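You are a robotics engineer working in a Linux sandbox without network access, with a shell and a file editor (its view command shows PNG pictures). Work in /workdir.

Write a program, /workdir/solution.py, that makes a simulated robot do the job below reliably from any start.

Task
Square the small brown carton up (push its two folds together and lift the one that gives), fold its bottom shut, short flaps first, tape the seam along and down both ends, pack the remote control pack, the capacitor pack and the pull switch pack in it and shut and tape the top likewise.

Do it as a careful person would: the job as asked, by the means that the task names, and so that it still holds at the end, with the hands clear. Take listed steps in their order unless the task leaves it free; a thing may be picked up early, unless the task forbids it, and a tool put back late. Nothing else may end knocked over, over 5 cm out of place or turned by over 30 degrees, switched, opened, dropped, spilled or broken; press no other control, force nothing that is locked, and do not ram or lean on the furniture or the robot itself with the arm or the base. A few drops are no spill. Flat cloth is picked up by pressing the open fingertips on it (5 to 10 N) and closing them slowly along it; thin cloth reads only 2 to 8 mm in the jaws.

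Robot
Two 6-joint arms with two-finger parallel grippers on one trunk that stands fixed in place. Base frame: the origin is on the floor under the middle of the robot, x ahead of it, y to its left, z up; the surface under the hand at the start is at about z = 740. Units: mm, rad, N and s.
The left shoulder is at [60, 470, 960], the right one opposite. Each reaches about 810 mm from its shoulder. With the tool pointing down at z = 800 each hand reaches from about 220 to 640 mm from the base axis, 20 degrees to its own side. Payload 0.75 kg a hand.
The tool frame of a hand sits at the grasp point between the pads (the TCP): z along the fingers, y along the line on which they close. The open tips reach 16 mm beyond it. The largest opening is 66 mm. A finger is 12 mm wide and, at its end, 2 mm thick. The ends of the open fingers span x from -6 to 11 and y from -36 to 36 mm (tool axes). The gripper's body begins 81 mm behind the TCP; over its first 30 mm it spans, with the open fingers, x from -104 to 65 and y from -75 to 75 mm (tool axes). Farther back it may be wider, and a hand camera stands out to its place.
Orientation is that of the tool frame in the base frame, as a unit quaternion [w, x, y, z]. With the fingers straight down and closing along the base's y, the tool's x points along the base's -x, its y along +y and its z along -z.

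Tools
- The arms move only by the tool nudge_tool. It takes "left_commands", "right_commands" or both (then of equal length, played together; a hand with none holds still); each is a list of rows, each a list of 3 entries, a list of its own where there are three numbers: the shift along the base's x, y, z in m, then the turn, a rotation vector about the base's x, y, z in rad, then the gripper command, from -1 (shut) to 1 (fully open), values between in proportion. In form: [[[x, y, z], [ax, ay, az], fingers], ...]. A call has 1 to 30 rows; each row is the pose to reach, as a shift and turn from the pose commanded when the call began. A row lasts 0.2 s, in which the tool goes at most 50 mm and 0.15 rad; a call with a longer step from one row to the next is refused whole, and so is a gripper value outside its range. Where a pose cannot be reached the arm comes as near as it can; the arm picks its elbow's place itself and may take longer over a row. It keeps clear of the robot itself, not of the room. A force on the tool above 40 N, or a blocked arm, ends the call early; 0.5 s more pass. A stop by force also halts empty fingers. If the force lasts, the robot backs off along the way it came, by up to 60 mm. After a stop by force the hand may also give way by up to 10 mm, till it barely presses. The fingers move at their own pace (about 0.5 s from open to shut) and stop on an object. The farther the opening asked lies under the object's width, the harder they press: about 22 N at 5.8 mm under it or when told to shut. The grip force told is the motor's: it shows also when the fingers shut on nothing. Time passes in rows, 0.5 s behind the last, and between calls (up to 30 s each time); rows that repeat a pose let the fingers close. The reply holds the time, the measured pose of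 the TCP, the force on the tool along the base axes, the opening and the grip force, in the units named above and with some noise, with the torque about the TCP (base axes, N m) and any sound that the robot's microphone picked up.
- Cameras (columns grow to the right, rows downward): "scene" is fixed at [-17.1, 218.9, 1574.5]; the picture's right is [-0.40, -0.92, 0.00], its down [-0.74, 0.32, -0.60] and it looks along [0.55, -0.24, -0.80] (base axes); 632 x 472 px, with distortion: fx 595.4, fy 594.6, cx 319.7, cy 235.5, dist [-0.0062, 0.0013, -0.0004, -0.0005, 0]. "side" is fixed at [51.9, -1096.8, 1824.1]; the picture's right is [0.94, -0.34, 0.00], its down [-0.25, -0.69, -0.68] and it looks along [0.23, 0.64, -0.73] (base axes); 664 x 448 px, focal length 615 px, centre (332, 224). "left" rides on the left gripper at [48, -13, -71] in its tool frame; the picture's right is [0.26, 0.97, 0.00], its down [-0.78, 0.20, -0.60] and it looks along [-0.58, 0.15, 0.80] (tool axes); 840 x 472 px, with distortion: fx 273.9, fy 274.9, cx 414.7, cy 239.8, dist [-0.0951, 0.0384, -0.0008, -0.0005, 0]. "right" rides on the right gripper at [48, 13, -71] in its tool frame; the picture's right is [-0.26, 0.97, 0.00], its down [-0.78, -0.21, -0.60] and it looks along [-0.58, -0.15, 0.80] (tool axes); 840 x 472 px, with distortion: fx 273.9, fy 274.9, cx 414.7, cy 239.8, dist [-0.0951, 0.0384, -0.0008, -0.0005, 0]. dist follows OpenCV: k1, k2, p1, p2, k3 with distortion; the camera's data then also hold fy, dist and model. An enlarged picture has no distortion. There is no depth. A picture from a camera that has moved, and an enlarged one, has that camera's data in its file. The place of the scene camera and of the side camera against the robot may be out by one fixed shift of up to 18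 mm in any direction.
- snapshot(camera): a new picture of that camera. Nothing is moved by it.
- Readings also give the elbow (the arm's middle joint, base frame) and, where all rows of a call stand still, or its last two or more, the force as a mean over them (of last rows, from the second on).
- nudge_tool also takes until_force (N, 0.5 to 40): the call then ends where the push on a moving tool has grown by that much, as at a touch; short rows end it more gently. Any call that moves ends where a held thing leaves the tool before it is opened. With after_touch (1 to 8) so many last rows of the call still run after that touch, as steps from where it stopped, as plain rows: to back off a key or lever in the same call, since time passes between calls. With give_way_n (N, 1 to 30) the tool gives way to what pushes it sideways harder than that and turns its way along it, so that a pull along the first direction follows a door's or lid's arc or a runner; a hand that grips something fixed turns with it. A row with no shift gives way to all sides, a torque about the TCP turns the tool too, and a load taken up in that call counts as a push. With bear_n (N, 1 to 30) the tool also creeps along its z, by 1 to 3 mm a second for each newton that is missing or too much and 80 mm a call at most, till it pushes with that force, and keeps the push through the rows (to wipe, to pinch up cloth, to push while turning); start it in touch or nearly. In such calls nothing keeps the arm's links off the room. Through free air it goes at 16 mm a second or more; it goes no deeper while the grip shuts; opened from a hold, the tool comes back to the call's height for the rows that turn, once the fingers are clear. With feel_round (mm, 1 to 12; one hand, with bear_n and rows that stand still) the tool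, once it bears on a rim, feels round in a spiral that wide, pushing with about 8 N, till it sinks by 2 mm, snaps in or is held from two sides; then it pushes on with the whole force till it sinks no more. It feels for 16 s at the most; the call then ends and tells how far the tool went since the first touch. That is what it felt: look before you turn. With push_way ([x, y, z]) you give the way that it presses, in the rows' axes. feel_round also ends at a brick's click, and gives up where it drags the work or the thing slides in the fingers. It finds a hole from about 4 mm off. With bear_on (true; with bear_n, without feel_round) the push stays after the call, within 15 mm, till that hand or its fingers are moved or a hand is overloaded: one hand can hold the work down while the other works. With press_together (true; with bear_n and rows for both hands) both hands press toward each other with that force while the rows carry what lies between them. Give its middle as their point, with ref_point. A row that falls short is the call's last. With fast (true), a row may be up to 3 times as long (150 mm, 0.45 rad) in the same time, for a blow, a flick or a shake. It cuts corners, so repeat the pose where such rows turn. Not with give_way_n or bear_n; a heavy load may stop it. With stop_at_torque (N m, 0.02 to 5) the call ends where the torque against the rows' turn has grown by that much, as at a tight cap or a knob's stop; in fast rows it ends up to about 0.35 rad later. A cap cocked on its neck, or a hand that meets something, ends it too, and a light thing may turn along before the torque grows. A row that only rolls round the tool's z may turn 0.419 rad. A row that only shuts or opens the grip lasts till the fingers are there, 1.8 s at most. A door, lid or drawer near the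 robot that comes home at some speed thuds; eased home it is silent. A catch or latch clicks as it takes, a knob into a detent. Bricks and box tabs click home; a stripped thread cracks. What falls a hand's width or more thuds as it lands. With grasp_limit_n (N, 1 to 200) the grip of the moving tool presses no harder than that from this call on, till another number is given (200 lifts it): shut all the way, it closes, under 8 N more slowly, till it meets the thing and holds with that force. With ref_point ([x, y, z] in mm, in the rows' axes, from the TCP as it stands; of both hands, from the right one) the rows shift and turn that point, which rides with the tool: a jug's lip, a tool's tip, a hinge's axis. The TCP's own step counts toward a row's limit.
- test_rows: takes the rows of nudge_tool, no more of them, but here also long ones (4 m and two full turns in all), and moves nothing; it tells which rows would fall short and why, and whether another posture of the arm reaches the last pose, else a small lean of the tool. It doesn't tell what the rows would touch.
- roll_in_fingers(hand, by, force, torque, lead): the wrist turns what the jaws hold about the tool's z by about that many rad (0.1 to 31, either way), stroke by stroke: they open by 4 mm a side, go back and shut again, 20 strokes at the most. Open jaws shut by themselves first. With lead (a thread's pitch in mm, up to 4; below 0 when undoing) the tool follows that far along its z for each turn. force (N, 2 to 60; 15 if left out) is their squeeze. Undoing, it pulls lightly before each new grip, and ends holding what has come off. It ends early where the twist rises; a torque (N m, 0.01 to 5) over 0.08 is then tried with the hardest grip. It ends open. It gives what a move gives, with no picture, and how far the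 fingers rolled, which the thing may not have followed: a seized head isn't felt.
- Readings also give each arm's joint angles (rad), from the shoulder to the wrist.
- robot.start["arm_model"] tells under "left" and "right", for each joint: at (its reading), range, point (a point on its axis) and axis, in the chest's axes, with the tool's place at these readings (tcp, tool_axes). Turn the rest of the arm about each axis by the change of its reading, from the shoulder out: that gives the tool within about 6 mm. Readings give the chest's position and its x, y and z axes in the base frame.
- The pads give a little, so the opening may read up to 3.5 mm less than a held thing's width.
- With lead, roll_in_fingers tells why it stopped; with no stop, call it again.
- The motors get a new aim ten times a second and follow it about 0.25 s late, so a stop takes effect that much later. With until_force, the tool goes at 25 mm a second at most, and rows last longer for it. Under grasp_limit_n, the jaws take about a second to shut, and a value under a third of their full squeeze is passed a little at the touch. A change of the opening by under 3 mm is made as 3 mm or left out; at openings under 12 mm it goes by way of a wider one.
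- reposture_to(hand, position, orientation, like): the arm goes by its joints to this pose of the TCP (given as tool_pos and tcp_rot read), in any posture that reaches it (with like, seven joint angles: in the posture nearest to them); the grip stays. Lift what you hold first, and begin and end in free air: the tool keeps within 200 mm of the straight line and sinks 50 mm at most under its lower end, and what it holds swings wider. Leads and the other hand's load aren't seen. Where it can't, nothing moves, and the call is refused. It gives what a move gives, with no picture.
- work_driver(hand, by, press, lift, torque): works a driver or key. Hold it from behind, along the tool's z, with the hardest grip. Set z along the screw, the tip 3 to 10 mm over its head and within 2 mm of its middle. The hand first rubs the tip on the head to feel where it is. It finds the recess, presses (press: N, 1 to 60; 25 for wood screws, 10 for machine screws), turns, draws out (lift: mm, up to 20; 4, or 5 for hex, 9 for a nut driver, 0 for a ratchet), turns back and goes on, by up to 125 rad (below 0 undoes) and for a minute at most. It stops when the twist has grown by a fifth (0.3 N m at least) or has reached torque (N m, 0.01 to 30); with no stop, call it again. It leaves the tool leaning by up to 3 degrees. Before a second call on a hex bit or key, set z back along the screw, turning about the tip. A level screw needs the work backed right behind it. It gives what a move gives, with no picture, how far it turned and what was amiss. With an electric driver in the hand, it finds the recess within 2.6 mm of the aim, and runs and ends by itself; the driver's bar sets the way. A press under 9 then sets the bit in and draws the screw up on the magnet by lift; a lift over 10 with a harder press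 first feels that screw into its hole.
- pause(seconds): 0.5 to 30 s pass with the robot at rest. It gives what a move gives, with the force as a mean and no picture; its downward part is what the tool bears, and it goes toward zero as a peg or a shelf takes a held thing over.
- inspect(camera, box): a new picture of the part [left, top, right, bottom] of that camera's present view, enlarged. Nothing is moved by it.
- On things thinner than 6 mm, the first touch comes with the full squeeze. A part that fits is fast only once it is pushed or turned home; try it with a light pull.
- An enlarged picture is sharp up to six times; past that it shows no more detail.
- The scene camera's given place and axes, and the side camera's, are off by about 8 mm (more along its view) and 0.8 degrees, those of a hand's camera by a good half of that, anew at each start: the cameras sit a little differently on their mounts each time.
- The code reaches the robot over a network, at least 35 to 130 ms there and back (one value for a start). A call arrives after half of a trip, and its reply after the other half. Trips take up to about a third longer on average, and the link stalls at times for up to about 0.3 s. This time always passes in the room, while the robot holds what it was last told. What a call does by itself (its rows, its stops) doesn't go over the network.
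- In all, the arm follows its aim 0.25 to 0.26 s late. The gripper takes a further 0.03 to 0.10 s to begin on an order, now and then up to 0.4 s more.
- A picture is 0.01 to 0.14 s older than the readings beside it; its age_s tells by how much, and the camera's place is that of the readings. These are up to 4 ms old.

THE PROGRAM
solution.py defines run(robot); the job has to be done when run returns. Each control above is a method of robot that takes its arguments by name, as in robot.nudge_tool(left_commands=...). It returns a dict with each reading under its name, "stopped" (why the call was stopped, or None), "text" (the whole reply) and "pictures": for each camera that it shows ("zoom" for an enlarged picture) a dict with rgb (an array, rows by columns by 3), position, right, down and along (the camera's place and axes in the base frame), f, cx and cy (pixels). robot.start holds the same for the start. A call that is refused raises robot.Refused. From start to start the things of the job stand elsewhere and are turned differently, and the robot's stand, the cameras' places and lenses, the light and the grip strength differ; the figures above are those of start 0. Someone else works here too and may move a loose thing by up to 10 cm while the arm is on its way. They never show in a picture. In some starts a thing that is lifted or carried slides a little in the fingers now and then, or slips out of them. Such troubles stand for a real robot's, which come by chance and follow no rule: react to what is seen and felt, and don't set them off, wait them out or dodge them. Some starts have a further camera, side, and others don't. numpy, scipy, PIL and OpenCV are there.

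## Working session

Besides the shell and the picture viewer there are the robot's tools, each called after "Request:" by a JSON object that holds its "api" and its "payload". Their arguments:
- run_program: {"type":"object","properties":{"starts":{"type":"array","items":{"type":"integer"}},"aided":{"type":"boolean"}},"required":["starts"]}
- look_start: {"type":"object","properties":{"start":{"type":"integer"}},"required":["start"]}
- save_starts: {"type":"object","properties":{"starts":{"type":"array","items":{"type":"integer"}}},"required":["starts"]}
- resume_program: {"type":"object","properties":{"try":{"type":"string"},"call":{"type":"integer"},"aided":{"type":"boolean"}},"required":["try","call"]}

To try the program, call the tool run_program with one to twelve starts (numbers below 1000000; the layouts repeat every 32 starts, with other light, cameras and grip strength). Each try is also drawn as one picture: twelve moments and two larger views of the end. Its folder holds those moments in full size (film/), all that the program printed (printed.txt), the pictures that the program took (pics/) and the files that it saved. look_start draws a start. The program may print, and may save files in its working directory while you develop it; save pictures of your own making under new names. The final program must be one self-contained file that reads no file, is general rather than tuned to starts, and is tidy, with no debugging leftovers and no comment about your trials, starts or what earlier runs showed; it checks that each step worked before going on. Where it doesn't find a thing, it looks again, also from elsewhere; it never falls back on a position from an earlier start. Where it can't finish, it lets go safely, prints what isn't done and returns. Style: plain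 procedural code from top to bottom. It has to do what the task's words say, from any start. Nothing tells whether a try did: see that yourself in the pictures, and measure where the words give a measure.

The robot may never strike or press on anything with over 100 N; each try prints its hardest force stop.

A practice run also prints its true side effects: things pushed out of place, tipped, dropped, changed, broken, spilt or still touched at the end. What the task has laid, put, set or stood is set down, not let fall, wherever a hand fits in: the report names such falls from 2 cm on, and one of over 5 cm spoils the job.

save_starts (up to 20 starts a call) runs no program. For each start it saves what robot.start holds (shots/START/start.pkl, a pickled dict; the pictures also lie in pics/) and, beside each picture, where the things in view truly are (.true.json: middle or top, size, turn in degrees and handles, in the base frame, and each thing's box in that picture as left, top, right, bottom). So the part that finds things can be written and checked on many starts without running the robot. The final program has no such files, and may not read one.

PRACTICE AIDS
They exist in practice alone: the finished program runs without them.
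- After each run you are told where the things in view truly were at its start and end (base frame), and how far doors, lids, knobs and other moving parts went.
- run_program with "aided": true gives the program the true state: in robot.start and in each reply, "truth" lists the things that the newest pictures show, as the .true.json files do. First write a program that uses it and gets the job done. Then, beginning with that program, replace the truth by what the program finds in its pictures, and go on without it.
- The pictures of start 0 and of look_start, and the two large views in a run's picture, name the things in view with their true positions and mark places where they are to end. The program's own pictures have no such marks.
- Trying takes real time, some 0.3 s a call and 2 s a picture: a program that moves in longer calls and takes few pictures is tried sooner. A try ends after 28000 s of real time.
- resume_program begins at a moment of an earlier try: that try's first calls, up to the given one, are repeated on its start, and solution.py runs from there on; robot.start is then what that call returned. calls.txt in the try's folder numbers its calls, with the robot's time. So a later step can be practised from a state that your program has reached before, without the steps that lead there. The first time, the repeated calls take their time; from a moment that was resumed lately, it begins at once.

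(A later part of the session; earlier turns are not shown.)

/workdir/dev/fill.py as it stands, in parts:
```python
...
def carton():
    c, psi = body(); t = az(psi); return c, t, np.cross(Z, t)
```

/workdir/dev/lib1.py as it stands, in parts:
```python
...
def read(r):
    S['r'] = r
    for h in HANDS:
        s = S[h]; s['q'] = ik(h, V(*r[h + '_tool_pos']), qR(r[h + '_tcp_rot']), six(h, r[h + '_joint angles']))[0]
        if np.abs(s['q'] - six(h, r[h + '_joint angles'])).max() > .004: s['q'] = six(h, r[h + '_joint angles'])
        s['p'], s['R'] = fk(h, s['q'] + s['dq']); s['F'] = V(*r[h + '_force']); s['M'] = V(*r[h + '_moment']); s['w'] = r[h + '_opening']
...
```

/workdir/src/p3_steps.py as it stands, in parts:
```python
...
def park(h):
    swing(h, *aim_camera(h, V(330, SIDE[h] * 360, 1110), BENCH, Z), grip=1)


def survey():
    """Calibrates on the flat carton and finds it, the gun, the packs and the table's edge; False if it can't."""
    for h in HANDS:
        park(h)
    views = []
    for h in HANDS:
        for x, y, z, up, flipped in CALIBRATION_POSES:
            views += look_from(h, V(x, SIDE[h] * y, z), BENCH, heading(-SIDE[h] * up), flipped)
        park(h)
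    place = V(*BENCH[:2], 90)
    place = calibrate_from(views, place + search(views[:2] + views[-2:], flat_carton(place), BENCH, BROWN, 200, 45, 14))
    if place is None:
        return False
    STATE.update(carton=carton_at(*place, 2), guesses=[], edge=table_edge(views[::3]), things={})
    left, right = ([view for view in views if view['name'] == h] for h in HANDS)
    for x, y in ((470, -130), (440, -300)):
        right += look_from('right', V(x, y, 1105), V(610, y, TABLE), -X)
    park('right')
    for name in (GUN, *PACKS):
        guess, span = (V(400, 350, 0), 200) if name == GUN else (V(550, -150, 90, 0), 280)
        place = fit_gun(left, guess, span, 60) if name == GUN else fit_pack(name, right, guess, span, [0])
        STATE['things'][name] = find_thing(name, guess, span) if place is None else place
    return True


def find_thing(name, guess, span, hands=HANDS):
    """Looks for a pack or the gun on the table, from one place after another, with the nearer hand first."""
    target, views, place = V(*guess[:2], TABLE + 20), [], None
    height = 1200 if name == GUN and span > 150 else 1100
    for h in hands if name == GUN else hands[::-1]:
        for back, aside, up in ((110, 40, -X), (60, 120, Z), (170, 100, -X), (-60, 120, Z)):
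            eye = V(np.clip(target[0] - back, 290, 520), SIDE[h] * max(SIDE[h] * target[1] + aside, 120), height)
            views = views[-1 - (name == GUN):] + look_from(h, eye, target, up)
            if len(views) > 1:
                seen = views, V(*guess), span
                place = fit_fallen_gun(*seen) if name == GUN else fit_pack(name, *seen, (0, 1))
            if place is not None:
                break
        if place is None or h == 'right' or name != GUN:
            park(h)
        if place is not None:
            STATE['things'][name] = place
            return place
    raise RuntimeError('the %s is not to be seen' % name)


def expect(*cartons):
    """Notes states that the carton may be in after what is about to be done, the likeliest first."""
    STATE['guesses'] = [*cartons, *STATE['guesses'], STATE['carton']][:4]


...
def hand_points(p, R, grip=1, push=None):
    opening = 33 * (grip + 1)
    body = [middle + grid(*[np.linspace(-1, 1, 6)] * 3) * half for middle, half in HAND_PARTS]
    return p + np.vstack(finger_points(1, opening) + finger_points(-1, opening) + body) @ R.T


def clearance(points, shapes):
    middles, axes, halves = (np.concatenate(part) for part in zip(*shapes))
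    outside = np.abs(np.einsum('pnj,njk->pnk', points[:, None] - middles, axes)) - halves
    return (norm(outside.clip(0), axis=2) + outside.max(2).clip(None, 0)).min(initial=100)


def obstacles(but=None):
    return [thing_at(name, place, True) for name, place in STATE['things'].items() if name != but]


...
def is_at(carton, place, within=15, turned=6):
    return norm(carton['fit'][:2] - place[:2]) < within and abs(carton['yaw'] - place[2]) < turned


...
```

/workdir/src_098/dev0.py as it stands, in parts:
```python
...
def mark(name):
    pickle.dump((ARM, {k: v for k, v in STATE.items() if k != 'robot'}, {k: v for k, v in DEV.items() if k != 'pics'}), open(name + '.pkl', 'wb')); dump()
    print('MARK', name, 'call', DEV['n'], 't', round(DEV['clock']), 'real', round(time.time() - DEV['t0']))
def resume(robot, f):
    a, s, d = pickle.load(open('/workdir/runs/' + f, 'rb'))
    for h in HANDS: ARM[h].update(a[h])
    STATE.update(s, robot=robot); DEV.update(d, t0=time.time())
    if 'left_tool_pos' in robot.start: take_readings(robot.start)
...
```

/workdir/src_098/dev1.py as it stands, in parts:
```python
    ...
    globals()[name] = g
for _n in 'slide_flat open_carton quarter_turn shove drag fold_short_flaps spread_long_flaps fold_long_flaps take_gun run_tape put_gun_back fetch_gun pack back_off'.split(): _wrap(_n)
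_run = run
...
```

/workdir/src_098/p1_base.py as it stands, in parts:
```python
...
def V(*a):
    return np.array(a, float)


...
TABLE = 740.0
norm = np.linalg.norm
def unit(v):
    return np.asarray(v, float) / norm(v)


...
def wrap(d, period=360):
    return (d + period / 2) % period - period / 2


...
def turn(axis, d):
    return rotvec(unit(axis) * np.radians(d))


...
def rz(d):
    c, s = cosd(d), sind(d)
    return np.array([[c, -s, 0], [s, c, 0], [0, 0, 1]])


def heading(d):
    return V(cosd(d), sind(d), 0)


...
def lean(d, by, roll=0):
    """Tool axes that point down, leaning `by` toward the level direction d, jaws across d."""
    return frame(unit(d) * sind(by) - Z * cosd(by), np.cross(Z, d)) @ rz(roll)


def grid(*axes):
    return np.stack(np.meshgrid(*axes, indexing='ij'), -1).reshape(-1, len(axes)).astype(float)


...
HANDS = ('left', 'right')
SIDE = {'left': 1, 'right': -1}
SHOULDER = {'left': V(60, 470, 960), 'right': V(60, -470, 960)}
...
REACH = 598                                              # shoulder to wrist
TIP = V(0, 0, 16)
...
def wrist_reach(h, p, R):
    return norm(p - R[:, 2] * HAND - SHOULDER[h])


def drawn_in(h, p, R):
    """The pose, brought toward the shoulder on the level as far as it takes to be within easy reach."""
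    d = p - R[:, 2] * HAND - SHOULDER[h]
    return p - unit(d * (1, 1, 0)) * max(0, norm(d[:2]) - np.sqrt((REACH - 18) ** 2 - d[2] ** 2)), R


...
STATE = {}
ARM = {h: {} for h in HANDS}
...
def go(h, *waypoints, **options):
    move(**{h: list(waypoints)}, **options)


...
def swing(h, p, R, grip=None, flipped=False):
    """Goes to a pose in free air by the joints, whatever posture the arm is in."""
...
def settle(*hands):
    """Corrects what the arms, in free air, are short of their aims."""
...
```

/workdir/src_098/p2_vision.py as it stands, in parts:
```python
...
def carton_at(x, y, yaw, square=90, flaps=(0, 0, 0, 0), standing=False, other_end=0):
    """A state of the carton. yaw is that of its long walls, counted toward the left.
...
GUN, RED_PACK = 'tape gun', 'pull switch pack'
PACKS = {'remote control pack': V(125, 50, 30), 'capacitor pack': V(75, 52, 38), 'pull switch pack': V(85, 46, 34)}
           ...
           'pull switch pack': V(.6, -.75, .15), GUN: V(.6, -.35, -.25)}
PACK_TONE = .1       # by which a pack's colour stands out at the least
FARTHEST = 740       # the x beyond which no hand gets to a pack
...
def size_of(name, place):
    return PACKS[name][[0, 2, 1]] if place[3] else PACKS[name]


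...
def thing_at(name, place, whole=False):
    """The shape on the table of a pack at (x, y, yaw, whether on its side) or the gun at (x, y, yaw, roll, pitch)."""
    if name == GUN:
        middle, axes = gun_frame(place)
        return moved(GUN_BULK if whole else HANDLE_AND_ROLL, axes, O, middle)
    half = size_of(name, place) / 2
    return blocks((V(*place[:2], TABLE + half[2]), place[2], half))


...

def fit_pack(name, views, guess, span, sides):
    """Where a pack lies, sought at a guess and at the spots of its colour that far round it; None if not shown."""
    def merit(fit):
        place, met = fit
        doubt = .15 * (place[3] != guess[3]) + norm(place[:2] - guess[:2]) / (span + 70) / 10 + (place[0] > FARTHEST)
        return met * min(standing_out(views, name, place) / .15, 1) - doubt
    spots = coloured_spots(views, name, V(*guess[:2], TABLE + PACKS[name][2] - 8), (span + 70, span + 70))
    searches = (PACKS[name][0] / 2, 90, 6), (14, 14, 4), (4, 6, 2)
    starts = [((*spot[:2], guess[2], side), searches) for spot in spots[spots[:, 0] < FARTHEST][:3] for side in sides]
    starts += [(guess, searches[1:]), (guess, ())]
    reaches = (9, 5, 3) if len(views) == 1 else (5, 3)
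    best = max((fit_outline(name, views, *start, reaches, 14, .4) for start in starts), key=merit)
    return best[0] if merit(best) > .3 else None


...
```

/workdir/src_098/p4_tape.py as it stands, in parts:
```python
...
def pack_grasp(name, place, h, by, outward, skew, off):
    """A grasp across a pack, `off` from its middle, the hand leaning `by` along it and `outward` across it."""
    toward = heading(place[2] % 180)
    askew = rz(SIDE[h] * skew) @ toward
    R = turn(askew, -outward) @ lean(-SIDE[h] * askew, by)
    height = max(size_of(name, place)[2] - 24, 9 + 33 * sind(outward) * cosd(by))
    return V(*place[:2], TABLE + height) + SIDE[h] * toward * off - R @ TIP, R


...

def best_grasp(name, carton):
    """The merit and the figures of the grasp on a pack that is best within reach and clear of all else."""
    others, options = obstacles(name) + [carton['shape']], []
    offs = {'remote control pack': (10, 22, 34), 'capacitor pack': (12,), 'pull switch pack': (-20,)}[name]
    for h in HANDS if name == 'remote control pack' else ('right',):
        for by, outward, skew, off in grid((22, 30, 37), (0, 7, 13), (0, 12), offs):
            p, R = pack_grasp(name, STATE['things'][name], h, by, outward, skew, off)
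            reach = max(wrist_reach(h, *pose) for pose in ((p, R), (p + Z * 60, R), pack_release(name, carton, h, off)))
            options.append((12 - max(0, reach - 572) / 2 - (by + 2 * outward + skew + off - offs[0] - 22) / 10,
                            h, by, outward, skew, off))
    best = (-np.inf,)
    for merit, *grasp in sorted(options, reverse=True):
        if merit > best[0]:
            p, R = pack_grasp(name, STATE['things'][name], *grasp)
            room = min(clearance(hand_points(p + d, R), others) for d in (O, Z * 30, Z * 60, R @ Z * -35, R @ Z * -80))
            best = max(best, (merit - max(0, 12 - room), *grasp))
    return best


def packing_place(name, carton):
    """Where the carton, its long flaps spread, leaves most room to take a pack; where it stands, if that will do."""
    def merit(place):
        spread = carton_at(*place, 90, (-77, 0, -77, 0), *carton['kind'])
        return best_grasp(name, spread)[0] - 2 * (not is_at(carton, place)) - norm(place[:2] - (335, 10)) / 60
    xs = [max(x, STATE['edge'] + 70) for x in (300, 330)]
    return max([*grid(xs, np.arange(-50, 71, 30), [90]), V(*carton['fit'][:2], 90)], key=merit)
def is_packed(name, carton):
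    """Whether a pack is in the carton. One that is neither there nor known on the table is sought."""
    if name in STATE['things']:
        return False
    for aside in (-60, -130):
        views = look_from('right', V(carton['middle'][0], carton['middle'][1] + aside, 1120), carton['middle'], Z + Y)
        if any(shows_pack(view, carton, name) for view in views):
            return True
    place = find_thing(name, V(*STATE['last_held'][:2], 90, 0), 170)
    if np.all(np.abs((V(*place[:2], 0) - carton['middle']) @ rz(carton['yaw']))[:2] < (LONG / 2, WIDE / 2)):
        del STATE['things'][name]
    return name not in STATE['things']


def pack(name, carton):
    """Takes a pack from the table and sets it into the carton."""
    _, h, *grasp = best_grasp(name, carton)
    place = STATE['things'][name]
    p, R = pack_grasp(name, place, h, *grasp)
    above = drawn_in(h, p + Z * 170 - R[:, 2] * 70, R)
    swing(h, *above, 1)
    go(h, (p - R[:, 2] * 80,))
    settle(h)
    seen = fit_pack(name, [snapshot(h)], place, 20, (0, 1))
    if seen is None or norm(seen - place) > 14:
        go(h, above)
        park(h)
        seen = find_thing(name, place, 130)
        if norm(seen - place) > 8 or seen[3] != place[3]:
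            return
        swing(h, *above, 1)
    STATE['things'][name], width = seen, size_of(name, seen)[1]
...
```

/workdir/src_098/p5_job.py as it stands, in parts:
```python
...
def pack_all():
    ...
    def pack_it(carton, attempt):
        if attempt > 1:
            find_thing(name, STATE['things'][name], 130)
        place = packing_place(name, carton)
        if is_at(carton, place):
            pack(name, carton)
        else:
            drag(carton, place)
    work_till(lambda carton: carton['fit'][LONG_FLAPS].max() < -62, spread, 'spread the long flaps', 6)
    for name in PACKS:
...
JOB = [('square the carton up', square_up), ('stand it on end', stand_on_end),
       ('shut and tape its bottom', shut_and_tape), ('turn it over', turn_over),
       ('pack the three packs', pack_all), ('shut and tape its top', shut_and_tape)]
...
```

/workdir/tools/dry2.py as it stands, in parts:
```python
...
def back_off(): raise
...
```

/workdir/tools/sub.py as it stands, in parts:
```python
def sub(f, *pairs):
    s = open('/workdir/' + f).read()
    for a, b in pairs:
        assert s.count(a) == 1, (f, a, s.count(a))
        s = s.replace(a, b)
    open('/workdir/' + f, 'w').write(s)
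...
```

View /workdir/runs/098_start135/film.png

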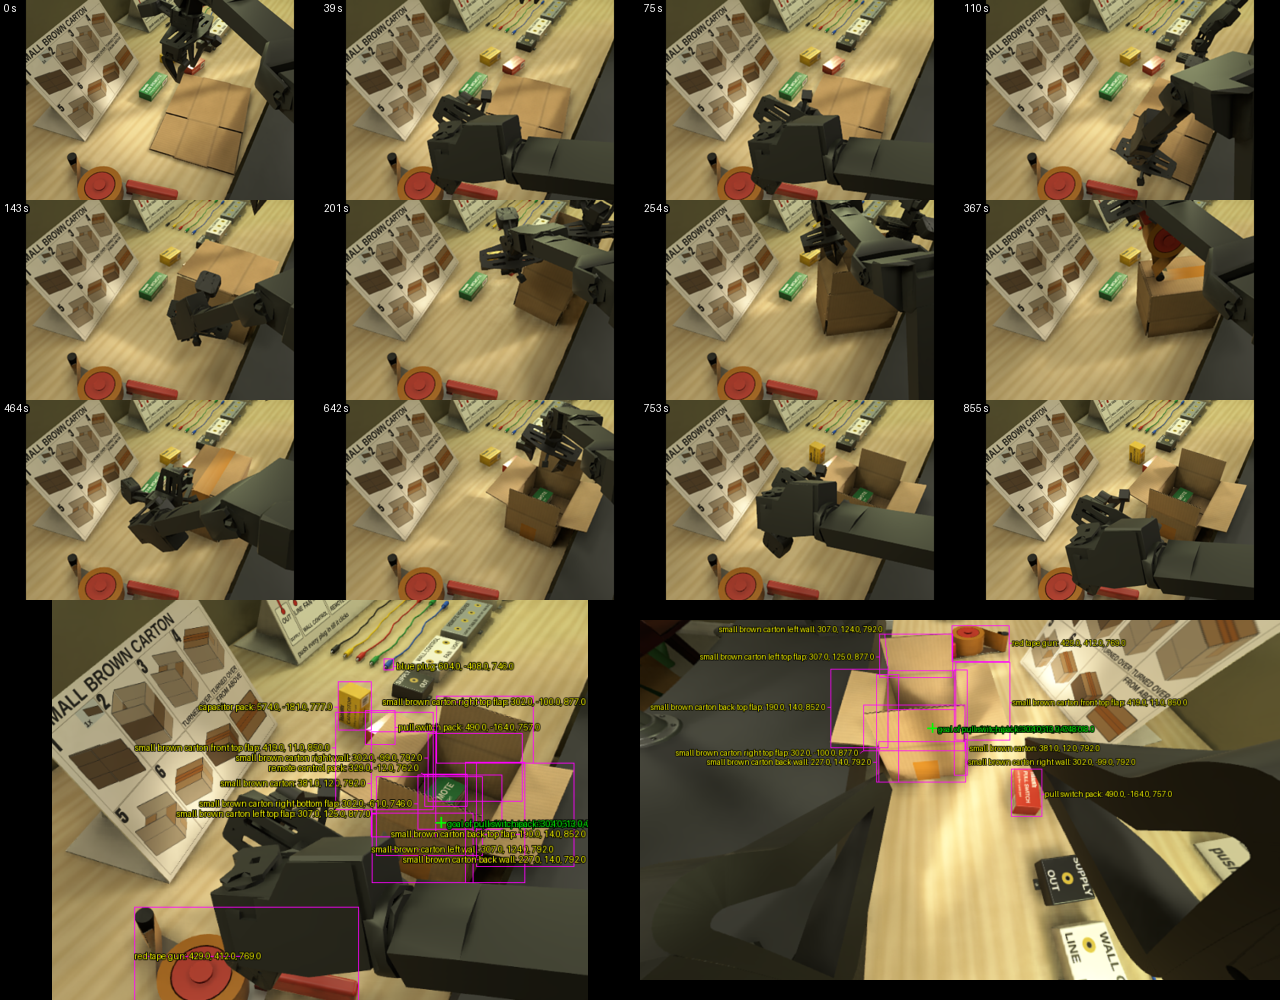

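```bash
cd /workdir; cat src/dev0.py; cat tools/b.sh; cat tools/env2.py | head -60; sed -n '/^HAND_PARTS/,+4p' src/p2_vision.py; sed -n '/^def search/,/^def /p' src/p2_vision.py
```

```text
# ---- dev hooks (not in the final program)
import builtins, pickle, time, copy
LOG = open('log.txt', 'w')
def print(*a, **k): builtins.print(' '.join(str(x) for x in a).replace(', ', ' '), file=LOG, flush=True)
DEV = dict(n=0, T={}, seen=[], pics=[], clock=0, t0=time.time())
def _short(n): return n.replace('small brown carton', 'c').replace(' flap', '')
def _truth(r):
    if 'truth' in r:
        for t in r['truth']: DEV['T'][_short(t['name'])] = t
        DEV['seen'] = [_short(t['name']) for t in r['truth']]
    if 'clock' in r: DEV['clock'] = r['clock']
_call = call
def call(name, **k):
    r = _call(name, **k); DEV['n'] += 1; _truth(r)
    if r.get('stopped'): print('   STOP', DEV['n'], str(r['stopped'])[:100])
    for l in r['text'].split('\n'):
        if l.startswith('heard') and l.replace('rip', '').replace('snap', '').strip(', ') != 'heard:': print('   ', DEV['n'], l)
    if name in ('snapshot', 'inspect'):
        pic = next(iter(r['pictures'].values()))
        DEV['pics'].append(dict(n=DEV['n'], cam=k['camera'], meta={a: b for a, b in pic.items() if a != 'rgb'}, arms=copy.deepcopy(ARM), T=dict(DEV['T']), seen=DEV['seen'], tag=DEV.get('tag'), step=DEV.get('step'), gauge=DEV.get('gauge'), state=copy.deepcopy({a: b for a, b in STATE.items() if a not in ('robot', 'views', 'troubles')})))
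    return r
def dump(): pickle.dump(DEV['pics'], open('pics.pkl', 'wb'))
def mark(name):
    pickle.dump((ARM, {k: v for k, v in STATE.items() if k != 'robot'}, {k: v for k, v in DEV.items() if k != 'pics'}), open(name + '.pkl', 'wb')); dump()
    print('MARK', name, 'call', DEV['n'], 't', round(DEV['clock']), 'real', round(time.time() - DEV['t0']))
def resume(robot, f):
    a, s, d = pickle.load(open('/workdir/runs/' + f, 'rb'))
    for h in HANDS: ARM[h].update(a[h])
    STATE.update(s, robot=robot); DEV.update(d, t0=time.time())
    if 'left_tool_pos' in robot.start: take_readings(robot.start)
def f0(v): return np.round(np.asarray(v, float)).astype(int).tolist()
def f1(v): return np.round(np.asarray(v, float), 1).tolist()
#!/bin/bash
# b.sh files... : dev build = src/p*.py + dev0 + files
cd /workdir; cat src/p[0-9]_*.py src/dev0.py "$@" > solution.py; python3 -m py_compile solution.py && echo ok
import os, sys, pickle, glob, json
os.chdir('/workdir')
for _f in sorted(glob.glob('/workdir/src/p[0-9]_*.py')): exec(compile(open(_f).read(), _f, 'exec'))
np.set_printoptions(precision=2, suppress=True, linewidth=200)
def short(n): return n.replace('small brown carton', 'c').replace(' flap', '')
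def shot(s):
    d = pickle.load(open(f'/workdir/shots/{s}/start.pkl', 'rb')); T = {}
    for f in glob.glob(f'/workdir/shots/{s}/pics/*.true.json'):
        for t in json.load(open(f))['things']: T[short(t['name'])] = t
    return d, T
def show(im, name='a'): cv2.imwrite(f'/workdir/view/{name}.png', np.ascontiguousarray(im[:, :, ::-1] if im.ndim == 3 else im))
def tile(ims, cols, w):
    ims = [cv2.resize(i if i.ndim == 3 else np.dstack([i]*3), (w, int(w*ims[0].shape[0]/ims[0].shape[1])), interpolation=cv2.INTER_AREA) for i in ims]
    ims += [ims[0]*0]*(-len(ims) % cols)
    return np.vstack([np.hstack(ims[i:i+cols]) for i in range(0, len(ims), cols)])
class Fake:
    def __init__(s, d): s.start = d
def setarms(d):
    STATE.clear(); STATE.update(heard='')
    for arm in ARM.values():
        arm.clear(); arm.update(offset=np.zeros(6), holds=[], grip=1.0, push_at=O, load=0.0, load_at=O)
    take_readings(d)
    for h in HANDS: set_aim(h, ARM[h]['read'])
def draw(view, shape, pieces=None, edges=None, k=1, gamma=1):
    im = (255*(view['rgb']/255.)**gamma).astype(np.uint8); im[view['hidden']] = im[view['hidden']]//2 + np.uint8([0,0,70])
    im = cv2.resize(im, None, fx=k, fy=k, interpolation=cv2.INTER_CUBIC)
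    if shape is not None:
        if pieces is None: pieces = outline(view, shape)
        a, b, n = piece_pixels(view, shape, pieces); q = lambda p: tuple(int(v) for v in np.clip((p*k+(k-1)/2)*16, -1e5, 1e5))
        for s, e, o in zip(a, b, pieces[2]): cv2.line(im, q(s), q(s*.3+e*.7), (0,0,255) if o else (0,200,0), 1, cv2.LINE_AA, 4)
        if edges:
            for p in edges['pixel']: cv2.circle(im, q(p), 24, (255,0,255), -1, cv2.LINE_AA, 4)
    return im
def runpics(run):
    P = pickle.load(open(f'/workdir/runs/{run}/pics.pkl', 'rb')); F = [f for f in sorted(glob.glob(f'/workdir/runs/{run}/pics/*.png'), key=lambda f: int(os.path.basename(f).split('_')[0])) if not os.path.basename(f).startswith('000_')]
    for p, f in zip(P, F): p['file'] = f
    return P
def loadview(p, keep=()):
    for h in HANDS:
        k = {a: ARM[h][a] for a in keep if a in ARM[h]}; ARM[h].update(p['arms'][h]); ARM[h].update(k)
        ARM[h]['p'], ARM[h]['R'] = tool(h, ARM[h]['read'] + ARM[h]['offset'])
    return view_of(p['cam'], dict(p['meta'], rgb=cv2.imread(p['file'])[:, :, ::-1].copy()))
def flat_truth(T):
    if 'c left wall' in T and 'c right wall' in T:
        a, b = V(*T['c left wall']['centre']), V(*T['c right wall']['centre'])
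        return V(*((a+b)/2)[:2], np.degrees(np.arctan2(*(a-b)[1::-1])))
    y = T['c inside']['yaw']; return V(*(V(*T['c left wall']['centre']) + heading(y)*110)[:2], y+180)
DEV = {}
_d = open('/workdir/src/dev1.py').read(); exec(_d[:_d.index('_survey = survey')])
def looks(run):
    """groups of carton pictures: (views' records, truth, guesses)"""
    out = []
    for p in runpics(run):
        if p['tag'] != 'carton': continue
        if out and p['n'] - out[-1][-1]['n'] <= 3 and p['cam'] != out[-1][-1]['cam'] and len(out[-1]) < 2: out[-1].append(p)
        else: out.append([p])
    return out
def truth_of(g): return true_carton(g[-1]['T'], gauge=g[-1]['gauge'] if g[-1]['gauge'] is not None else O)
def views_of(g):
    STATE.update(g[-1]['state']); return [loadview(p) for p in g]
HAND_PARTS = [(V(-12, 0, -90), V(32, 80, 18)), (V(-8, 0, -150), V(36, 38, 50)), (V(-80, 0, -120), V(40, 26, 32)),
              (V(38, 0, -78), V(24, 24, 14))]


def project(view, points):
def search(views, shape, about, colour, span, swing_by, step=8):
    """The shift (x, y) and turn on the table that lay a shape's outline best on its colour's borders."""
    shifts = grid(*[np.arange(-(span // step), span // step + 1) * step] * 2, [0])
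    size = norm((shape[0] - about)[:, :2], axis=1).max() + shape[2].max()
    turns = np.linspace(-swing_by, swing_by, 1 + 2 * int(np.ceil(np.radians(swing_by) * size / step / 1.5)))
    scores = np.zeros((len(turns), len(shifts)))
    for view in views:
        blur = step * view['lens'][0] / norm(about - view['position']) / 2.5
        image = feature(view, colour, round(max(1, blur)))
        for row, by in zip(scores, turns):
            turned = moved(shape, rz(by), about, about)
            pieces = outline(view, turned, 30)
            start, end, inside = piece_points(turned, pieces)[pieces[2]].transpose(1, 0, 2)
            middle = (start + end) / 2
            inner, outer = (sample(image, project(view, middle + (inside - middle) * d + shifts[:, None]))
                            for d in (.8 * step, -.8 * step))
            row += np.nansum(np.tanh((inner - outer) / .12), 1)
    best = np.unravel_index(scores.argmax(), scores.shape)
    return V(*shifts[best[1]][:2], turns[best[0]])


# ---------------------------------------------------------------- the carton
# Its axes: u along the long walls, v across, w along the tube. `square` is the angle at its folds.
# Flaps go round from a long one, at the +w end first; 0 is in line with the wall, 90 is shut.

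LONG, WIDE, BOARD = 220.0, 150.0, 3.5
LONG_FLAPS, SHORT_FLAPS = [4, 6], [5, 7]    # in a state's `fit`: x, y, yaw, square and the four flaps


def carton_blocks(square, flaps):
```

```bash
cd /workdir; cat > /tmp/e.py <<'E'
exec(open('/workdir/tools/sub.py').read())
sub('src/p2_vision.py',
("""    return PACKS[name][[0, 2, 1]] if place[3] else PACKS[name]
""","""    return PACKS[name][{FLAT: [0, 1, 2], ON_SIDE: [0, 2, 1], ON_END: [1, 2, 0]}[place[3]]]
"""),
("""PACK_TONE = .1 ""","""FLAT, ON_SIDE, ON_END = PACK_RESTS = 0, 1, 2
PACK_TONE = .1 """),
("a pack at (x, y, yaw, whether on its side) or","a pack at (x, y, yaw, how it rests) or"),
("def fit_pack(name, views, guess, span, sides):","def fit_pack(name, views, guess, span, rests=PACK_RESTS):"),
("guess[2], side), searches) for spot in spots[spots[:, 0] < FARTHEST][:3] for side in sides]","guess[2], rest), searches) for spot in spots[spots[:, 0] < FARTHEST][:3] for rest in rests]"))
sub('src/p3_steps.py',
("V(550, -150, 90, 0), 280)","V(550, -150, 90, FLAT), 280)"),
("fit_pack(name, right, guess, span, [0])","fit_pack(name, right, guess, span, [FLAT])"),
("fit_pack(name, *seen, (0, 1))","fit_pack(name, *seen)"))
sub('src/p4_tape.py',
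("""    toward = heading(place[2] % 180)
    askew = rz(SIDE[h] * skew) @ toward
    R = turn(askew, -outward) @ lean(-SIDE[h] * askew, by)
""","""    along = heading(wrap(place[2] + SIDE[h] * 50, 180) - SIDE[h] * 50)
    far_side = np.sign(np.cross(along, V(*place[:2], 0) - SHOULDER[h])[2])
    askew = rz(far_side * skew) @ along
    R = turn(askew, far_side * outward) @ lean(askew, by)
"""),
("TABLE + height) + SIDE[h] * toward * off - R @ TIP, R","TABLE + height) - along * off - R @ TIP, R"),
("def best_grasp(name, carton):","def best_grasp(name, place, carton):"),
("""            p, R = pack_grasp(name, STATE['things'][name], h, by, outward, skew, off)
""","""            p, R = pack_grasp(name, place, h, by, outward, skew, off)
"""),
("p, R = pack_grasp(name, STATE['things'][name], *grasp)","p, R = pack_grasp(name, place, *grasp)"),
("        return best_grasp(name, spread)[0] - 2 * (not is_at(carton, place)) - norm(place[:2] - (335, 10)) / 60\n",
 "        bother = 2 * (not is_at(carton, place)) + norm(place[:2] - (335, 10)) / 60\n        return best_grasp(name, STATE['things'][name], spread)[0] - bother\n"),
("V(*STATE['last_held'][:2], 90, 0), 170)","V(*STATE['last_held'][:2], 90, FLAT), 170)"),
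("""    _, h, *grasp = best_grasp(name, carton)
    place = STATE['things'][name]
""","""    place = STATE['things'][name]
    _, h, *grasp = best_grasp(name, place, carton)
"""),
("place, 20, (0, 1))","place, 20, (FLAT, ON_SIDE))"),
('''def pack(name, carton):
''','''def lay_down(name, carton):
    """Tips a pack that stands on end over with the shut fingers, to where it can best be taken."""
    def tips(k):
        d, half = heading(place[2] + 90 * k), size[k % 2] / 2
        return [top + d * by - R @ TIP for by in (-half - 22, half + 15)]

    def laid(k):
        middle = top + heading(place[2] + 90 * k) * (size[k % 2] + size[2]) / 2
        return V(*middle[:2], place[2] + 90 * k, FLAT if k % 2 else ON_SIDE)

    def merit(k):
        middle, axes, half = (part[0] for part in thing_at(name, laid(k)))
        swept = [middle + grid(*[np.linspace(-1, 1, 5)] * 3) * half @ axes.T, *[hand_points(p, R, -1) for p in tips(k)]]
        room = clearance(np.vstack(swept), obstacles(name) + [carton['shape']])
        too_far = max(wrist_reach('right', p + Z * 40, R) for p in tips(k)) > REACH - 5
        return min(room, 15) + best_grasp(name, laid(k), carton)[0] / 2 - middle[0] / 8 + 5 * (k % 2) - 100 * too_far
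    place = STATE['things'][name]
    size = size_of(name, place)
    top = V(*place[:2], TABLE + size[2] - 14)
    R = lean(unit((top - SHOULDER['right']) * (1, 1, 0)), np.interp(norm(top - SHOULDER['right']), (560, 720), (15, 50)))
    way = max(range(4), key=merit)
    start, end = tips(way)
    swing('right', *drawn_in('right', start + Z * 160, R), -1)
    go('right', (start + Z * 40,))
    settle('right')
    go('right', (start,), (end,), step=8)
    go('right', (end + Z * 40,), drawn_in('right', end + Z * 160, R))
    park('right')
    find_thing(name, laid(way), 130)


def pack(name, carton):
'''))
sub('src/p5_job.py',
("""        place = packing_place(name, carton)
        if is_at(carton, place):
            pack(name, carton)
""","""        place = packing_place(name, carton)
        if STATE['things'][name][3] == ON_END:
            lay_down(name, carton)
        elif is_at(carton, place):
            pack(name, carton)
"""))
sub('src/dev1.py',("fetch_gun pack back_off","fetch_gun pack lay_down back_off"))
E
python3 /tmp/e.py; grep -n "best_grasp\|fit_pack\|place\[3\]" src/p*.py tools/dry2.py; cat > src/x7.py <<'E'
def main(robot):
    JOB[:] = [('mark', lambda: mark('cal'))]
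    _run(robot)
E
tools/b.sh src/dev1.py src/x7.py; awk 'length>120' src/p[0-9]_*.py
```

```text
src/p2_vision.py:359:    return PACKS[name][{FLAT: [0, 1, 2], ON_SIDE: [0, 2, 1], ON_END: [1, 2, 0]}[place[3]]]
src/p2_vision.py:363:    axes = rz(place[2]) @ ry(place[4]) @ turn(X, place[3])
src/p2_vision.py:479:def fit_pack(name, views, guess, span, rests=PACK_RESTS):
src/p2_vision.py:483:        doubt = .15 * (place[3] != guess[3]) + norm(place[:2] - guess[:2]) / (span + 70) / 10 + (place[0] > FARTHEST)
src/p3_steps.py:51:        place = fit_gun(left, guess, span, 60) if name == GUN else fit_pack(name, right, guess, span, [FLAT])
src/p3_steps.py:66:                place = fit_fallen_gun(*seen) if name == GUN else fit_pack(name, *seen)
src/p4_tape.py:374:def best_grasp(name, place, carton):
src/p4_tape.py:398:        return best_grasp(name, STATE['things'][name], spread)[0] - bother
src/p4_tape.py:432:        return min(room, 15) + best_grasp(name, laid(k), carton)[0] / 2 - middle[0] / 8 + 5 * (k % 2) - 100 * too_far
src/p4_tape.py:451:    _, h, *grasp = best_grasp(name, place, carton)
src/p4_tape.py:457:    seen = fit_pack(name, [snapshot(h)], place, 20, (FLAT, ON_SIDE))
src/p4_tape.py:462:        if norm(seen - place) > 8 or seen[3] != place[3]:
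tools/dry2.py:73:def fit_pack(name, views, guess, *a): return STATE['things'][name]
tools/dry2.py:84:def pack(name, carton): CUR['log'] += ' %s%s' % (carton['fit'][:2].round().astype(int), np.round(best_grasp(name, carton)[0])) + '%s%d/%d/%d/%d' % (best_grasp(name, carton)[1][0], *best_grasp(name, carton)[2:]); CUR['pack'] = name; _pack(name, carton)
ok
    R = lean(unit((top - SHOULDER['right']) * (1, 1, 0)), np.interp(norm(top - SHOULDER['right']), (560, 720), (15, 50)))
```

Request:
{"api": "run_program", "payload": {"starts": [135], "aided": true}}

```text
start 135: the program ran to its end; ended at 73 s after 45 calls; force stops 0; side effects: none; picture: runs/101_start135/film.png
truly, at the start (base frame, mm): small brown carton middle [332.0, 122.0, 742.0], turned -79.0 degrees; remote control pack middle [564.0, 16.0, 755.0], turned -88.0 degrees; small brown carton inside top [288.0, 114.0, 818.0], turned -79.0 degrees; capacitor pack middle [598.0, -169.0, 759.0], turned -100.0 degrees; pull switch pack middle [490.0, -164.0, 757.0], turned -102.0 degrees; small brown carton right wall middle [366.0, -60.0, 744.0], turned to 2.0 degrees (shut 90.0, open 0.0); small brown carton right bottom flap middle [283.0, -75.0, 744.0], turned to -0.0 degrees (shut 90.0, open 0.0); small brown carton back wall middle [360.0, -25.0, 751.0], turned to 178.0 degrees (shut 90.0, open 0.0); small brown carton back bottom flap middle [272.0, -41.0, 751.0], turned to 0.0 degrees (shut 90.0, open 0.0); small brown carton left top flap middle [409.0, 172.0, 748.0], turned to 0.0 degrees (shut 90.0, open 0.0); small brown carton left wall middle [326.0, 157.0, 748.0], turned to 2.0 degrees (shut 90.0, open 0.0); small brown carton right top flap middle [450.0, -44.0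, 744.0], turned to -0.0 degrees (shut 90.0, open 0.0); small brown carton front top flap middle [419.0, 138.0, 742.0], turned to 0.0 degrees (shut 90.0, open 0.0); small brown carton back top flap middle [447.0, -9.0, 751.0], turned to 0.0 degrees (shut 90.0, open 0.0); small brown carton left bottom flap middle [242.0, 141.0, 748.0], turned to 0.0 degrees (shut 90.0, open 0.0); small brown carton front bottom flap middle [245.0, 106.0, 742.0], turned to 0.0 degrees (shut 90.0, open 0.0)
truly, at the end (base frame, mm): small brown carton middle [332.0, 122.0, 742.0], turned -79.0 degrees; remote control pack middle [564.0, 16.0, 755.0], turned -88.0 degrees; small brown carton inside top [288.0, 114.0, 818.0], turned -79.0 degrees; capacitor pack middle [598.0, -169.0, 759.0], turned -100.0 degrees; pull switch pack middle [490.0, -164.0, 757.0], turned -102.0 degrees; red tape gun middle [432.0, 411.0, 769.0], turned 17.0 degrees; small brown carton left wall middle [326.0, 157.0, 748.0], turned to 2.0 degrees (shut 90.0, open 0.0); small brown carton left top flap middle [409.0, 172.0, 748.0], turned to 0.0 degrees (shut 90.0, open 0.0); small brown carton left bottom flap middle [242.0, 141.0, 748.0], turned to 0.0 degrees (shut 90.0, open 0.0); small brown carton front top flap middle [419.0, 138.0, 742.0], turned to 0.0 degrees (shut 90.0, open 0.0); small brown carton front bottom flap middle [245.0, 106.0, 742.0], turned to 0.0 degrees (shut 90.0, open 0.0); small brown carton right bottom flap middle [283.0, -75.0, 744.0], turned to -0.0 degrees (shut 90.0, open 0.0); small brown carton right wall middle [366.0, -60.0, 744.0], turned to 2.0 degrees (shut 90.0, open 0.0); small brown carton back bottom flap middle [272.0, -41.0, 751.0], turned to 0.0 degrees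 (shut 90.0, open 0.0); blue plug middle [604.0, -408.0, 746.0], turned 179.0 degrees; small brown carton back wall middle [360.0, -25.0, 751.0], turned to 178.0 degrees (shut 90.0, open 0.0)
truly, parts that move: small brown carton right wall turns from 90 (shut) to 0 (open) degrees: 2 at the start, 2 to 2 on the way, 2 at the end; small brown carton right bottom flap turns from 90 (shut) to 0 (open) degrees: -0 at the start, -0 to -0 on the way, -0 at the end; small brown carton back wall turns from 90 (shut) to 0 (open) degrees: 178 at the start, 178 to 178 on the way, 178 at the end; small brown carton back bottom flap turns from 90 (shut) to 0 (open) degrees: 0 at the start, 0 to 0 on the way, 0 at the end; small brown carton left top flap turns from 90 (shut) to 0 (open) degrees: 0 at the start, 0 to 0 on the way, 0 at the end; small brown carton left wall turns from 90 (shut) to 0 (open) degrees: 2 at the start, 2 to 2 on the way, 2 at the end; small brown carton right top flap turns from 90 (shut) to 0 (open) degrees: -0 at the start, -0 to -0 on the way, -0 at the end; small brown carton front top flap turns from 90 (shut) to 0 (open) degrees: 0 at the start, 0 to 0 on the way, 0 at the end
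```

```bash
cd /workdir; cat > /tmp/e.py <<'E'
exec(open('/workdir/tools/sub.py').read())
sub('src/p4_tape.py',("""    R = lean(unit((top - SHOULDER['right']) * (1, 1, 0)), np.interp(norm(top - SHOULDER['right']), (560, 720), (15, 50)))
""","""    outward = (top - SHOULDER['right']) * (1, 1, 0)
    R = lean(unit(outward), np.interp(norm(outward), (540, 700), (15, 50)))
"""))
E
python3 /tmp/e.py; sed -i 's/best_grasp(name, carton)/best_grasp(name, STATE["things"][name], carton)/g' tools/dry2.py
cat > src/x8.py <<'E'
def main(robot):
    resume(robot, '101_start135/cal.pkl'); STATE['troubles'] = RuntimeError, robot.Refused
    ARM['right']['grip'] = -1
    STATE['carton'] = carton_at(304, 12, 90, 90, (-77, 0, -77, 0), True, 90); expect()
    STATE['things'][GUN][:2] = 429, 412
    name = 'capacitor pack'
    STATE['pack'] = ('right', *pack_grasp(name, STATE['things'][name], 'right', 30, 7, 0, 12), 52)
    del STATE['things'][name], STATE['things']['remote control pack']
    back_off()
    pack_all()
    for h in HANDS: park(h)
E
tools/b.sh src/dev1.py src/x8.py
```

```text
ok
```

Request:
{"api": "resume_program", "payload": {"try": "098_start135", "call": 358, "aided": true}}

```text
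start 135: the program ran to its end; ended at 948 s after 175 calls; force stops 0; side effects: none; picture: runs/102_start135/film.png
truly, at the start (base frame, mm): small brown carton middle [332.0, 122.0, 742.0], turned -79.0 degrees; remote control pack middle [564.0, 16.0, 755.0], turned -88.0 degrees; small brown carton inside top [288.0, 114.0, 818.0], turned -79.0 degrees; capacitor pack middle [598.0, -169.0, 759.0], turned -100.0 degrees; pull switch pack middle [490.0, -164.0, 757.0], turned -102.0 degrees; small brown carton right wall middle [366.0, -60.0, 744.0], turned to 2.0 degrees (shut 90.0, open 0.0); small brown carton right bottom flap middle [283.0, -75.0, 744.0], turned to -0.0 degrees (shut 90.0, open 0.0); small brown carton back wall middle [360.0, -25.0, 751.0], turned to 178.0 degrees (shut 90.0, open 0.0); small brown carton back bottom flap middle [272.0, -41.0, 751.0], turned to 0.0 degrees (shut 90.0, open 0.0); small brown carton left top flap middle [409.0, 172.0, 748.0], turned to 0.0 degrees (shut 90.0, open 0.0); small brown carton left wall middle [326.0, 157.0, 748.0], turned to 2.0 degrees (shut 90.0, open 0.0); small brown carton right top flap middle [450.0, -44.0, 744.0], turned to -0.0 degrees (shut 90.0, open 0.0); small brown carton front top flap middle [419.0, 138.0, 742.0], turned to 0.0 degrees (shut 90.0, open 0.0); small brown carton back top flap middle [447.0, -9.0, 751.0], turned to 0.0 degrees (shut 90.0, open 0.0); small brown carton left bottom flap middle [242.0, 141.0, 748.0], turned to 0.0 degrees (shut 90.0, open 0.0); small brown carton front bottom flap middle [245.0, 106.0, 742.0], turned to 0.0 degrees (shut 90.0, open 0.0)
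truly, at the end (base frame, mm): small brown carton middle [357.0, -24.0, 792.0], turned -108.0 degrees; remote control pack middle [300.0, -32.0, 762.0], turned -114.0 degrees; small brown carton inside top [284.0, 0.0, 748.0], turned -108.0 degrees; capacitor pack middle [267.0, -149.0, 777.0], turned 115.0 degrees; pull switch pack middle [490.0, -164.0, 757.0], turned -102.0 degrees; small brown carton left top flap middle [319.0, 107.0, 877.0], turned to -1.4 degrees (shut 90.0, open 0.0); small brown carton right top flap middle [249.0, -107.0, 877.0], turned to -0.6 degrees (shut 90.0, open 0.0); small brown carton left wall middle [319.0, 106.0, 792.0], turned to 89.3 degrees (shut 90.0, open 0.0); small brown carton back top flap middle [176.0, 34.0, 853.0], turned to -75.4 degrees (shut 90.0, open 0.0); small brown carton right wall middle [249.0, -107.0, 792.0], turned to 89.3 degrees (shut 90.0, open 0.0); red tape gun middle [429.0, 412.0, 769.0], turned 18.0 degrees; small brown carton front top flap middle [393.0, -35.0, 851.0], turned to -78.7 degrees (shut 90.0, open 0.0); small brown carton left bottom flap middle [307.0, 70.0, 746.0], turned to 89.9 degrees (shut 90.0, open 0.0); small brown carton back wall middle [211.0, 23.0, 792.0], turned to 90.7 degrees (shut 90.0, open 0.0); small brown carton right bottom flap middle [261.0, -70.0, 746.0], turned to 89.9 degrees (shut 90.0, open 0.0); small brown carton back bottom flap middle [247.0, 11.0, 742.0], turned to 90.2 degrees (shut 90.0, open 0.0)
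truly, parts that move: small brown carton right wall turns from 90 (shut) to 0 (open) degrees: 2 at the start, 2 to 135 on the way, 89.3 at the end; small brown carton right bottom flap turns from 90 (shut) to 0 (open) degrees: -0 at the start, -2.8 to 141.4 on the way, 89.9 at the end; small brown carton back wall turns from 90 (shut) to 0 (open) degrees: 178 at the start, 45 to 178 on the way, 90.7 at the end; small brown carton back bottom flap turns from 90 (shut) to 0 (open) degrees: 0 at the start, 0 to 90.4 on the way, 90.2 at the end; small brown carton left top flap turns from 90 (shut) to 0 (open) degrees: 0 at the start, -2 to 0 on the way, -1.4 at the end; small brown carton left wall turns from 90 (shut) to 0 (open) degrees: 2 at the start, 2 to 135 on the way, 89.3 at the end; small brown carton right top flap turns from 90 (shut) to 0 (open) degrees: -0 at the start, -5.4 to 3.4 on the way, -0.6 at the end; small brown carton front top flap turns from 90 (shut) to 0 (open) degrees: 0 at the start, -133.7 to 1.9 on the way, -78.7 at the end
```

```bash
cd /workdir; cat runs/102_start135/log.txt; cut -c1-150 runs/102_start135/trace.txt | grep -v back_off | head -60
```

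```text
01 back_off call 43 t 68
    carton [306 13 88 93 -79 -1 -72 -3] m0.74
    in carton True [-24 -24 -30]
    in carton False [-183 -275 -15]
    in carton False [-183 -275 -15]
    found capa [574 -182 168 2] true [574 -181 777] 82 t90
02 lay_down call 65 t 686 capacitor pack
    found capa [564 -251 186 2] true [564 -252 777] -87 t90
03 lay_down call 78 t 711 capacitor pack
    found capa [479 -267 198 2] true [479 -267 777] -179 t90
    found capa [479 -266 197 2] true [479 -267 777] -179 t90
04 lay_down call 96 t 740 capacitor pack
    found capa [401 -297 207 2] true [402 -298 777] 22 t90
    found capa [401 -299 208 2] true [402 -298 777] 22 t90
05 lay_down call 113 t 769 capacitor pack
    found capa [376 -243 561 2] true [377 -245 777] 153 t90
    found capa [376 -244 563 2] true [377 -245 777] 153 t90
06 lay_down call 131 t 798 capacitor pack
    found capa [352 -187 743 2] true [353 -188 777] 153 t90
    found capa [352 -187 744 2] true [353 -188 777] 153 t90
07 lay_down call 151 t 829 capacitor pack
    found capa [325 -133 749 2] true [325 -133 777] 176 t90
    found capa [326 -132 748 2] true [325 -133 777] 176 t90
08 lay_down call 169 t 858 capacitor pack
    found capa [323 -132 927 2] true [324 -134 777] -63 t90
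    found capa [325 -133 928 2] true [324 -134 777] -63 t90
09 lay_down call 186 t 890 capacitor pack
    found capa [289 -133 931 2] true [290 -135 777] 19 t90
    found capa [289 -133 934 2] true [290 -135 777] 19 t90
10 lay_down call 203 t 920 capacitor pack
    found capa [259 -131 848 1] true [267 -149 777] 115 t90
Traceback (most recent call last):
  File "solution.py" line 2174 in run
    try: main(robot)
         ~~~~^^^^^^^
  File "solution.py" line 2187 in main
    pack_all()
    ~~~~~~~~^^
  File "solution.py" line 1993 in pack_all
    work_till(lambda carton: is_packed(name carton) pack_it 'pack the ' + name 9)
    ~~~~~~~~~^^^^^^^^^^^^^^^^^^^^^^^^^^^^^^^^^^^^^^^^^^^^^^^^^^^^^^^^^^^^^^^^^^^^^^^^
  File "solution.py" line 1918 in work_till
    raise RuntimeError('could not ' + what)
RuntimeError: could not pack the capacitor pack

END call 218 t 948 real 233
66 692 lay_down+23 r[333 -316 1039] F[2 0 -2] w1 c[308 12 89 91 -79 -1 -76 -1] z792
67 694 lay_down+23 r[576 -144 979] F[-7 -5 -2] w1 c[308 12 89 91 -79 -1 -76 -1] z792
68 695 lay_down+24 r[578 -145 857] F[1 0 2] w1 c[308 12 89 91 -79 -1 -76 -1] z792
69 696 lay_down+25 r[577 -145 855] F[0 -2 2] w1 c[308 12 89 91 -79 -1 -76 -1] z792
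70 699 lay_down+26 r[558 -216 815] F[6 4 -1] w1 c[308 12 89 91 -79 -1 -76 -1] z792
71 701 lay_down+27 r[561 -218 972] F[1 1 -3] w1 c[308 12 89 91 -79 -1 -76 -1] z792
72 703 lay_down+28 r[561 -218 974] F[5 2 -1] w66 c[308 12 89 91 -79 -1 -76 -1] z792
73 705 lay_down+28 r[334 -316 1037] F[5 1 -1] w66 c[308 12 89 91 -79 -1 -76 -1] z792
74 707 lay_down+29 r[498 -269 1030] F[-6 -3 -3] w66 c[308 12 89 91 -79 -1 -76 -1] z792
76 709 lay_down+29 r[506 -348 1014] F[6 0 0] w66 c[308 12 89 91 -79 -1 -76 -1] z792
78 710 lay_down+29 r[335 -316 1038] F[6 0 -1] w66 c[308 12 89 91 -79 -1 -76 -1] z792
79 715 lay_down+23 r[333 -316 1038] F[2 0 -2] w0 c[308 12 89 91 -79 -1 -76 -1] z792
80 718 lay_down+23 r[607 -247 980] F[-8 -3 -1] w0 c[308 12 89 91 -79 -1 -76 -1] z792
81 719 lay_down+24 r[606 -246 859] F[1 0 2] w0 c[308 12 89 91 -79 -1 -76 -1] z792
82 720 lay_down+25 r[609 -246 857] F[-7 -4 1] w0 c[308 12 89 91 -79 -1 -76 -1] z792
83 724 lay_down+26 r[520 -260 814] F[6 3 -3] w0 c[308 12 89 91 -79 -1 -76 -1] z792
84 726 lay_down+27 r[519 -256 976] F[1 0 -3] w0 c[308 12 89 91 -79 -1 -76 -1] z792
85 727 lay_down+28 r[519 -255 977] F[1 1 -3] w66 c[308 12 89 91 -79 -1 -76 -1] z792
86 729 lay_down+28 r[335 -316 1038] F[6 0 0] w66 c[308 12 89 91 -79 -1 -76 -1] z792
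87 731 lay_down+29 r[437 -291 1029] F[-5 -3 -3] w66 c[308 12 89 91 -79 -1 -76 -1] z792
89 733 lay_down+29 r[445 -370 1015] F[5 0 0] w66 c[308 12 89 91 -79 -1 -76 -1] z792
91 734 lay_down+29 r[335 -316 1037] F[5 1 -1] w66 c[308 12 89 91 -79 -1 -76 -1] z792
97 745 lay_down+23 r[333 -316 1039] F[2 0 0] w0 c[308 12 89 91 -79 -1 -76 -1] z792
98 748 lay_down+23 r[521 -254 978] F[-6 -4 -1] w0 c[308 12 89 91 -79 -1 -76 -1] z792
99 749 lay_down+24 r[520 -255 857] F[1 0 3] w0 c[308 12 89 91 -79 -1 -76 -1] z792
100 753 lay_down+26 r[436 -281 817] F[6 3 -2] w0 c[308 12 89 91 -79 -1 -76 -1] z792
101 755 lay_down+27 r[435 -279 975] F[1 0 -3] w0 c[308 12 89 91 -79 -1 -76 -1] z792
102 756 lay_down+28 r[435 -279 978] F[2 2 -1] w66 c[308 12 89 91 -79 -1 -76 -1] z792
103 758 lay_down+28 r[334 -316 1037] F[5 0 0] w66 c[308 12 89 91 -79 -1 -76 -1] z792
104 760 lay_down+29 r[355 -318 1029] F[-4 -1 -2] w66 c[308 12 89 91 -79 -1 -76 -1] z792
106 762 lay_down+29 r[362 -396 1016] F[5 -1 1] w66 c[308 12 89 91 -79 -1 -76 -1] z792
108 763 lay_down+29 r[335 -317 1035] F[0 -1 2] w66 c[308 12 89 91 -79 -1 -76 -1] z792
114 774 lay_down+23 r[334 -316 1035] F[0 -2 1] w0 c[308 12 89 91 -79 -1 -76 -1] z792
115 776 lay_down+23 r[418 -337 976] F[-4 -2 0] w0 c[308 12 89 91 -79 -1 -76 -1] z792
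116 777 lay_down+24 r[415 -338 857] F[1 0 2] w0 c[308 12 89 91 -79 -1 -76 -1] z792
117 778 lay_down+25 r[418 -338 857] F[-4 -2 2] w0 c[308 12 89 91 -79 -1 -76 -1] z792
118 781 lay_down+26 r[384 -271 817] F[-2 -1 -1] w0 c[308 12 89 91 -79 -1 -76 -1] z792
119 783 lay_down+27 r[382 -269 975] F[1 1 -4] w0 c[308 12 89 91 -79 -1 -76 -1] z792
120 784 lay_down+28 r[382 -269 976] F[0 0 -3] w66 c[308 12 89 91 -79 -1 -76 -1] z792
121 786 lay_down+28 r[335 -316 1037] F[6 0 -1] w66 c[308 12 89 91 -79 -1 -76 -1] z792
122 788 lay_down+29 r[331 -281 1026] F[-3 -2 -3] w66 c[308 12 89 91 -79 -1 -76 -1] z792
124 790 lay_down+29 r[318 -360 1016] F[4 0 1] w66 c[308 12 89 91 -79 -1 -76 -1] z792
126 792 lay_down+29 r[336 -317 1037] F[-5 1 -1] w66 c[308 12 89 91 -79 -1 -76 -1] z792
132 802 lay_down+23 r[338 -317 1038] F[-3 0 0] w0 c[308 12 89 91 -79 -1 -76 -1] z792
133 804 lay_down+23 r[390 -283 977] F[-5 -3 1] w0 c[308 12 89 91 -79 -1 -76 -1] z792
134 806 lay_down+24 r[388 -286 856] F[2 1 3] w0 c[308 12 89 91 -79 -1 -76 -1] z792
135 806 lay_down+25 r[389 -283 856] F[-3 -2 0] w0 c[308 12 89 91 -79 -1 -76 -1] z792
136 810 lay_down+26 r[362 -215 818] F[-2 -3 4] w0 c[308 12 89 91 -79 -1 -76 -1] z792
137 812 lay_down+27 r[360 -211 977] F[1 1 -3] w0 c[308 12 89 91 -79 -1 -76 -1] z792
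138 813 lay_down+28 r[360 -211 978] F[1 1 -2] w66 c[308 12 89 91 -79 -1 -76 -1] z792
139 815 lay_down+28 r[334 -316 1037] F[4 0 -1] w66 c[308 12 89 91 -79 -1 -76 -1] z792
140 817 lay_down+29 r[327 -223 1025] F[-4 -3 -3] w66 c[308 12 89 91 -79 -1 -76 -1] z792
142 819 lay_down+29 r[298 -302 1017] F[4 1 1] w66 c[308 12 89 91 -79 -1 -76 -1] z792
144 821 lay_down+29 r[327 -270 1026] F[-3 -1 -2] w66 c[308 12 89 91 -79 -1 -76 -1] z792
146 823 lay_down+29 r[335 -316 1038] F[4 0 0] w66 c[308 12 89 91 -79 -1 -76 -1] z792
152 835 lay_down+23 r[337 -317 1039] F[-1 0 -1] w0 c[308 12 89 91 -79 -1 -76 -1] z792
153 837 lay_down+23 r[367 -227 977] F[-4 -4 0] w0 c[308 12 89 91 -79 -1 -76 -1] z792
154 838 lay_down+24 r[365 -228 855] F[0 0 3] w0 c[308 12 89 91 -79 -1 -76 -1] z792
155 839 lay_down+25 r[365 -226 857] F[-3 -3 1] w0 c[308 12 89 91 -79 -1 -76 -1] z792
156 842 lay_down+26 r[337 -157 818] F[-2 -4 1] w0 c[308 12 89 91 -79 -1 -76 -1] z792
```

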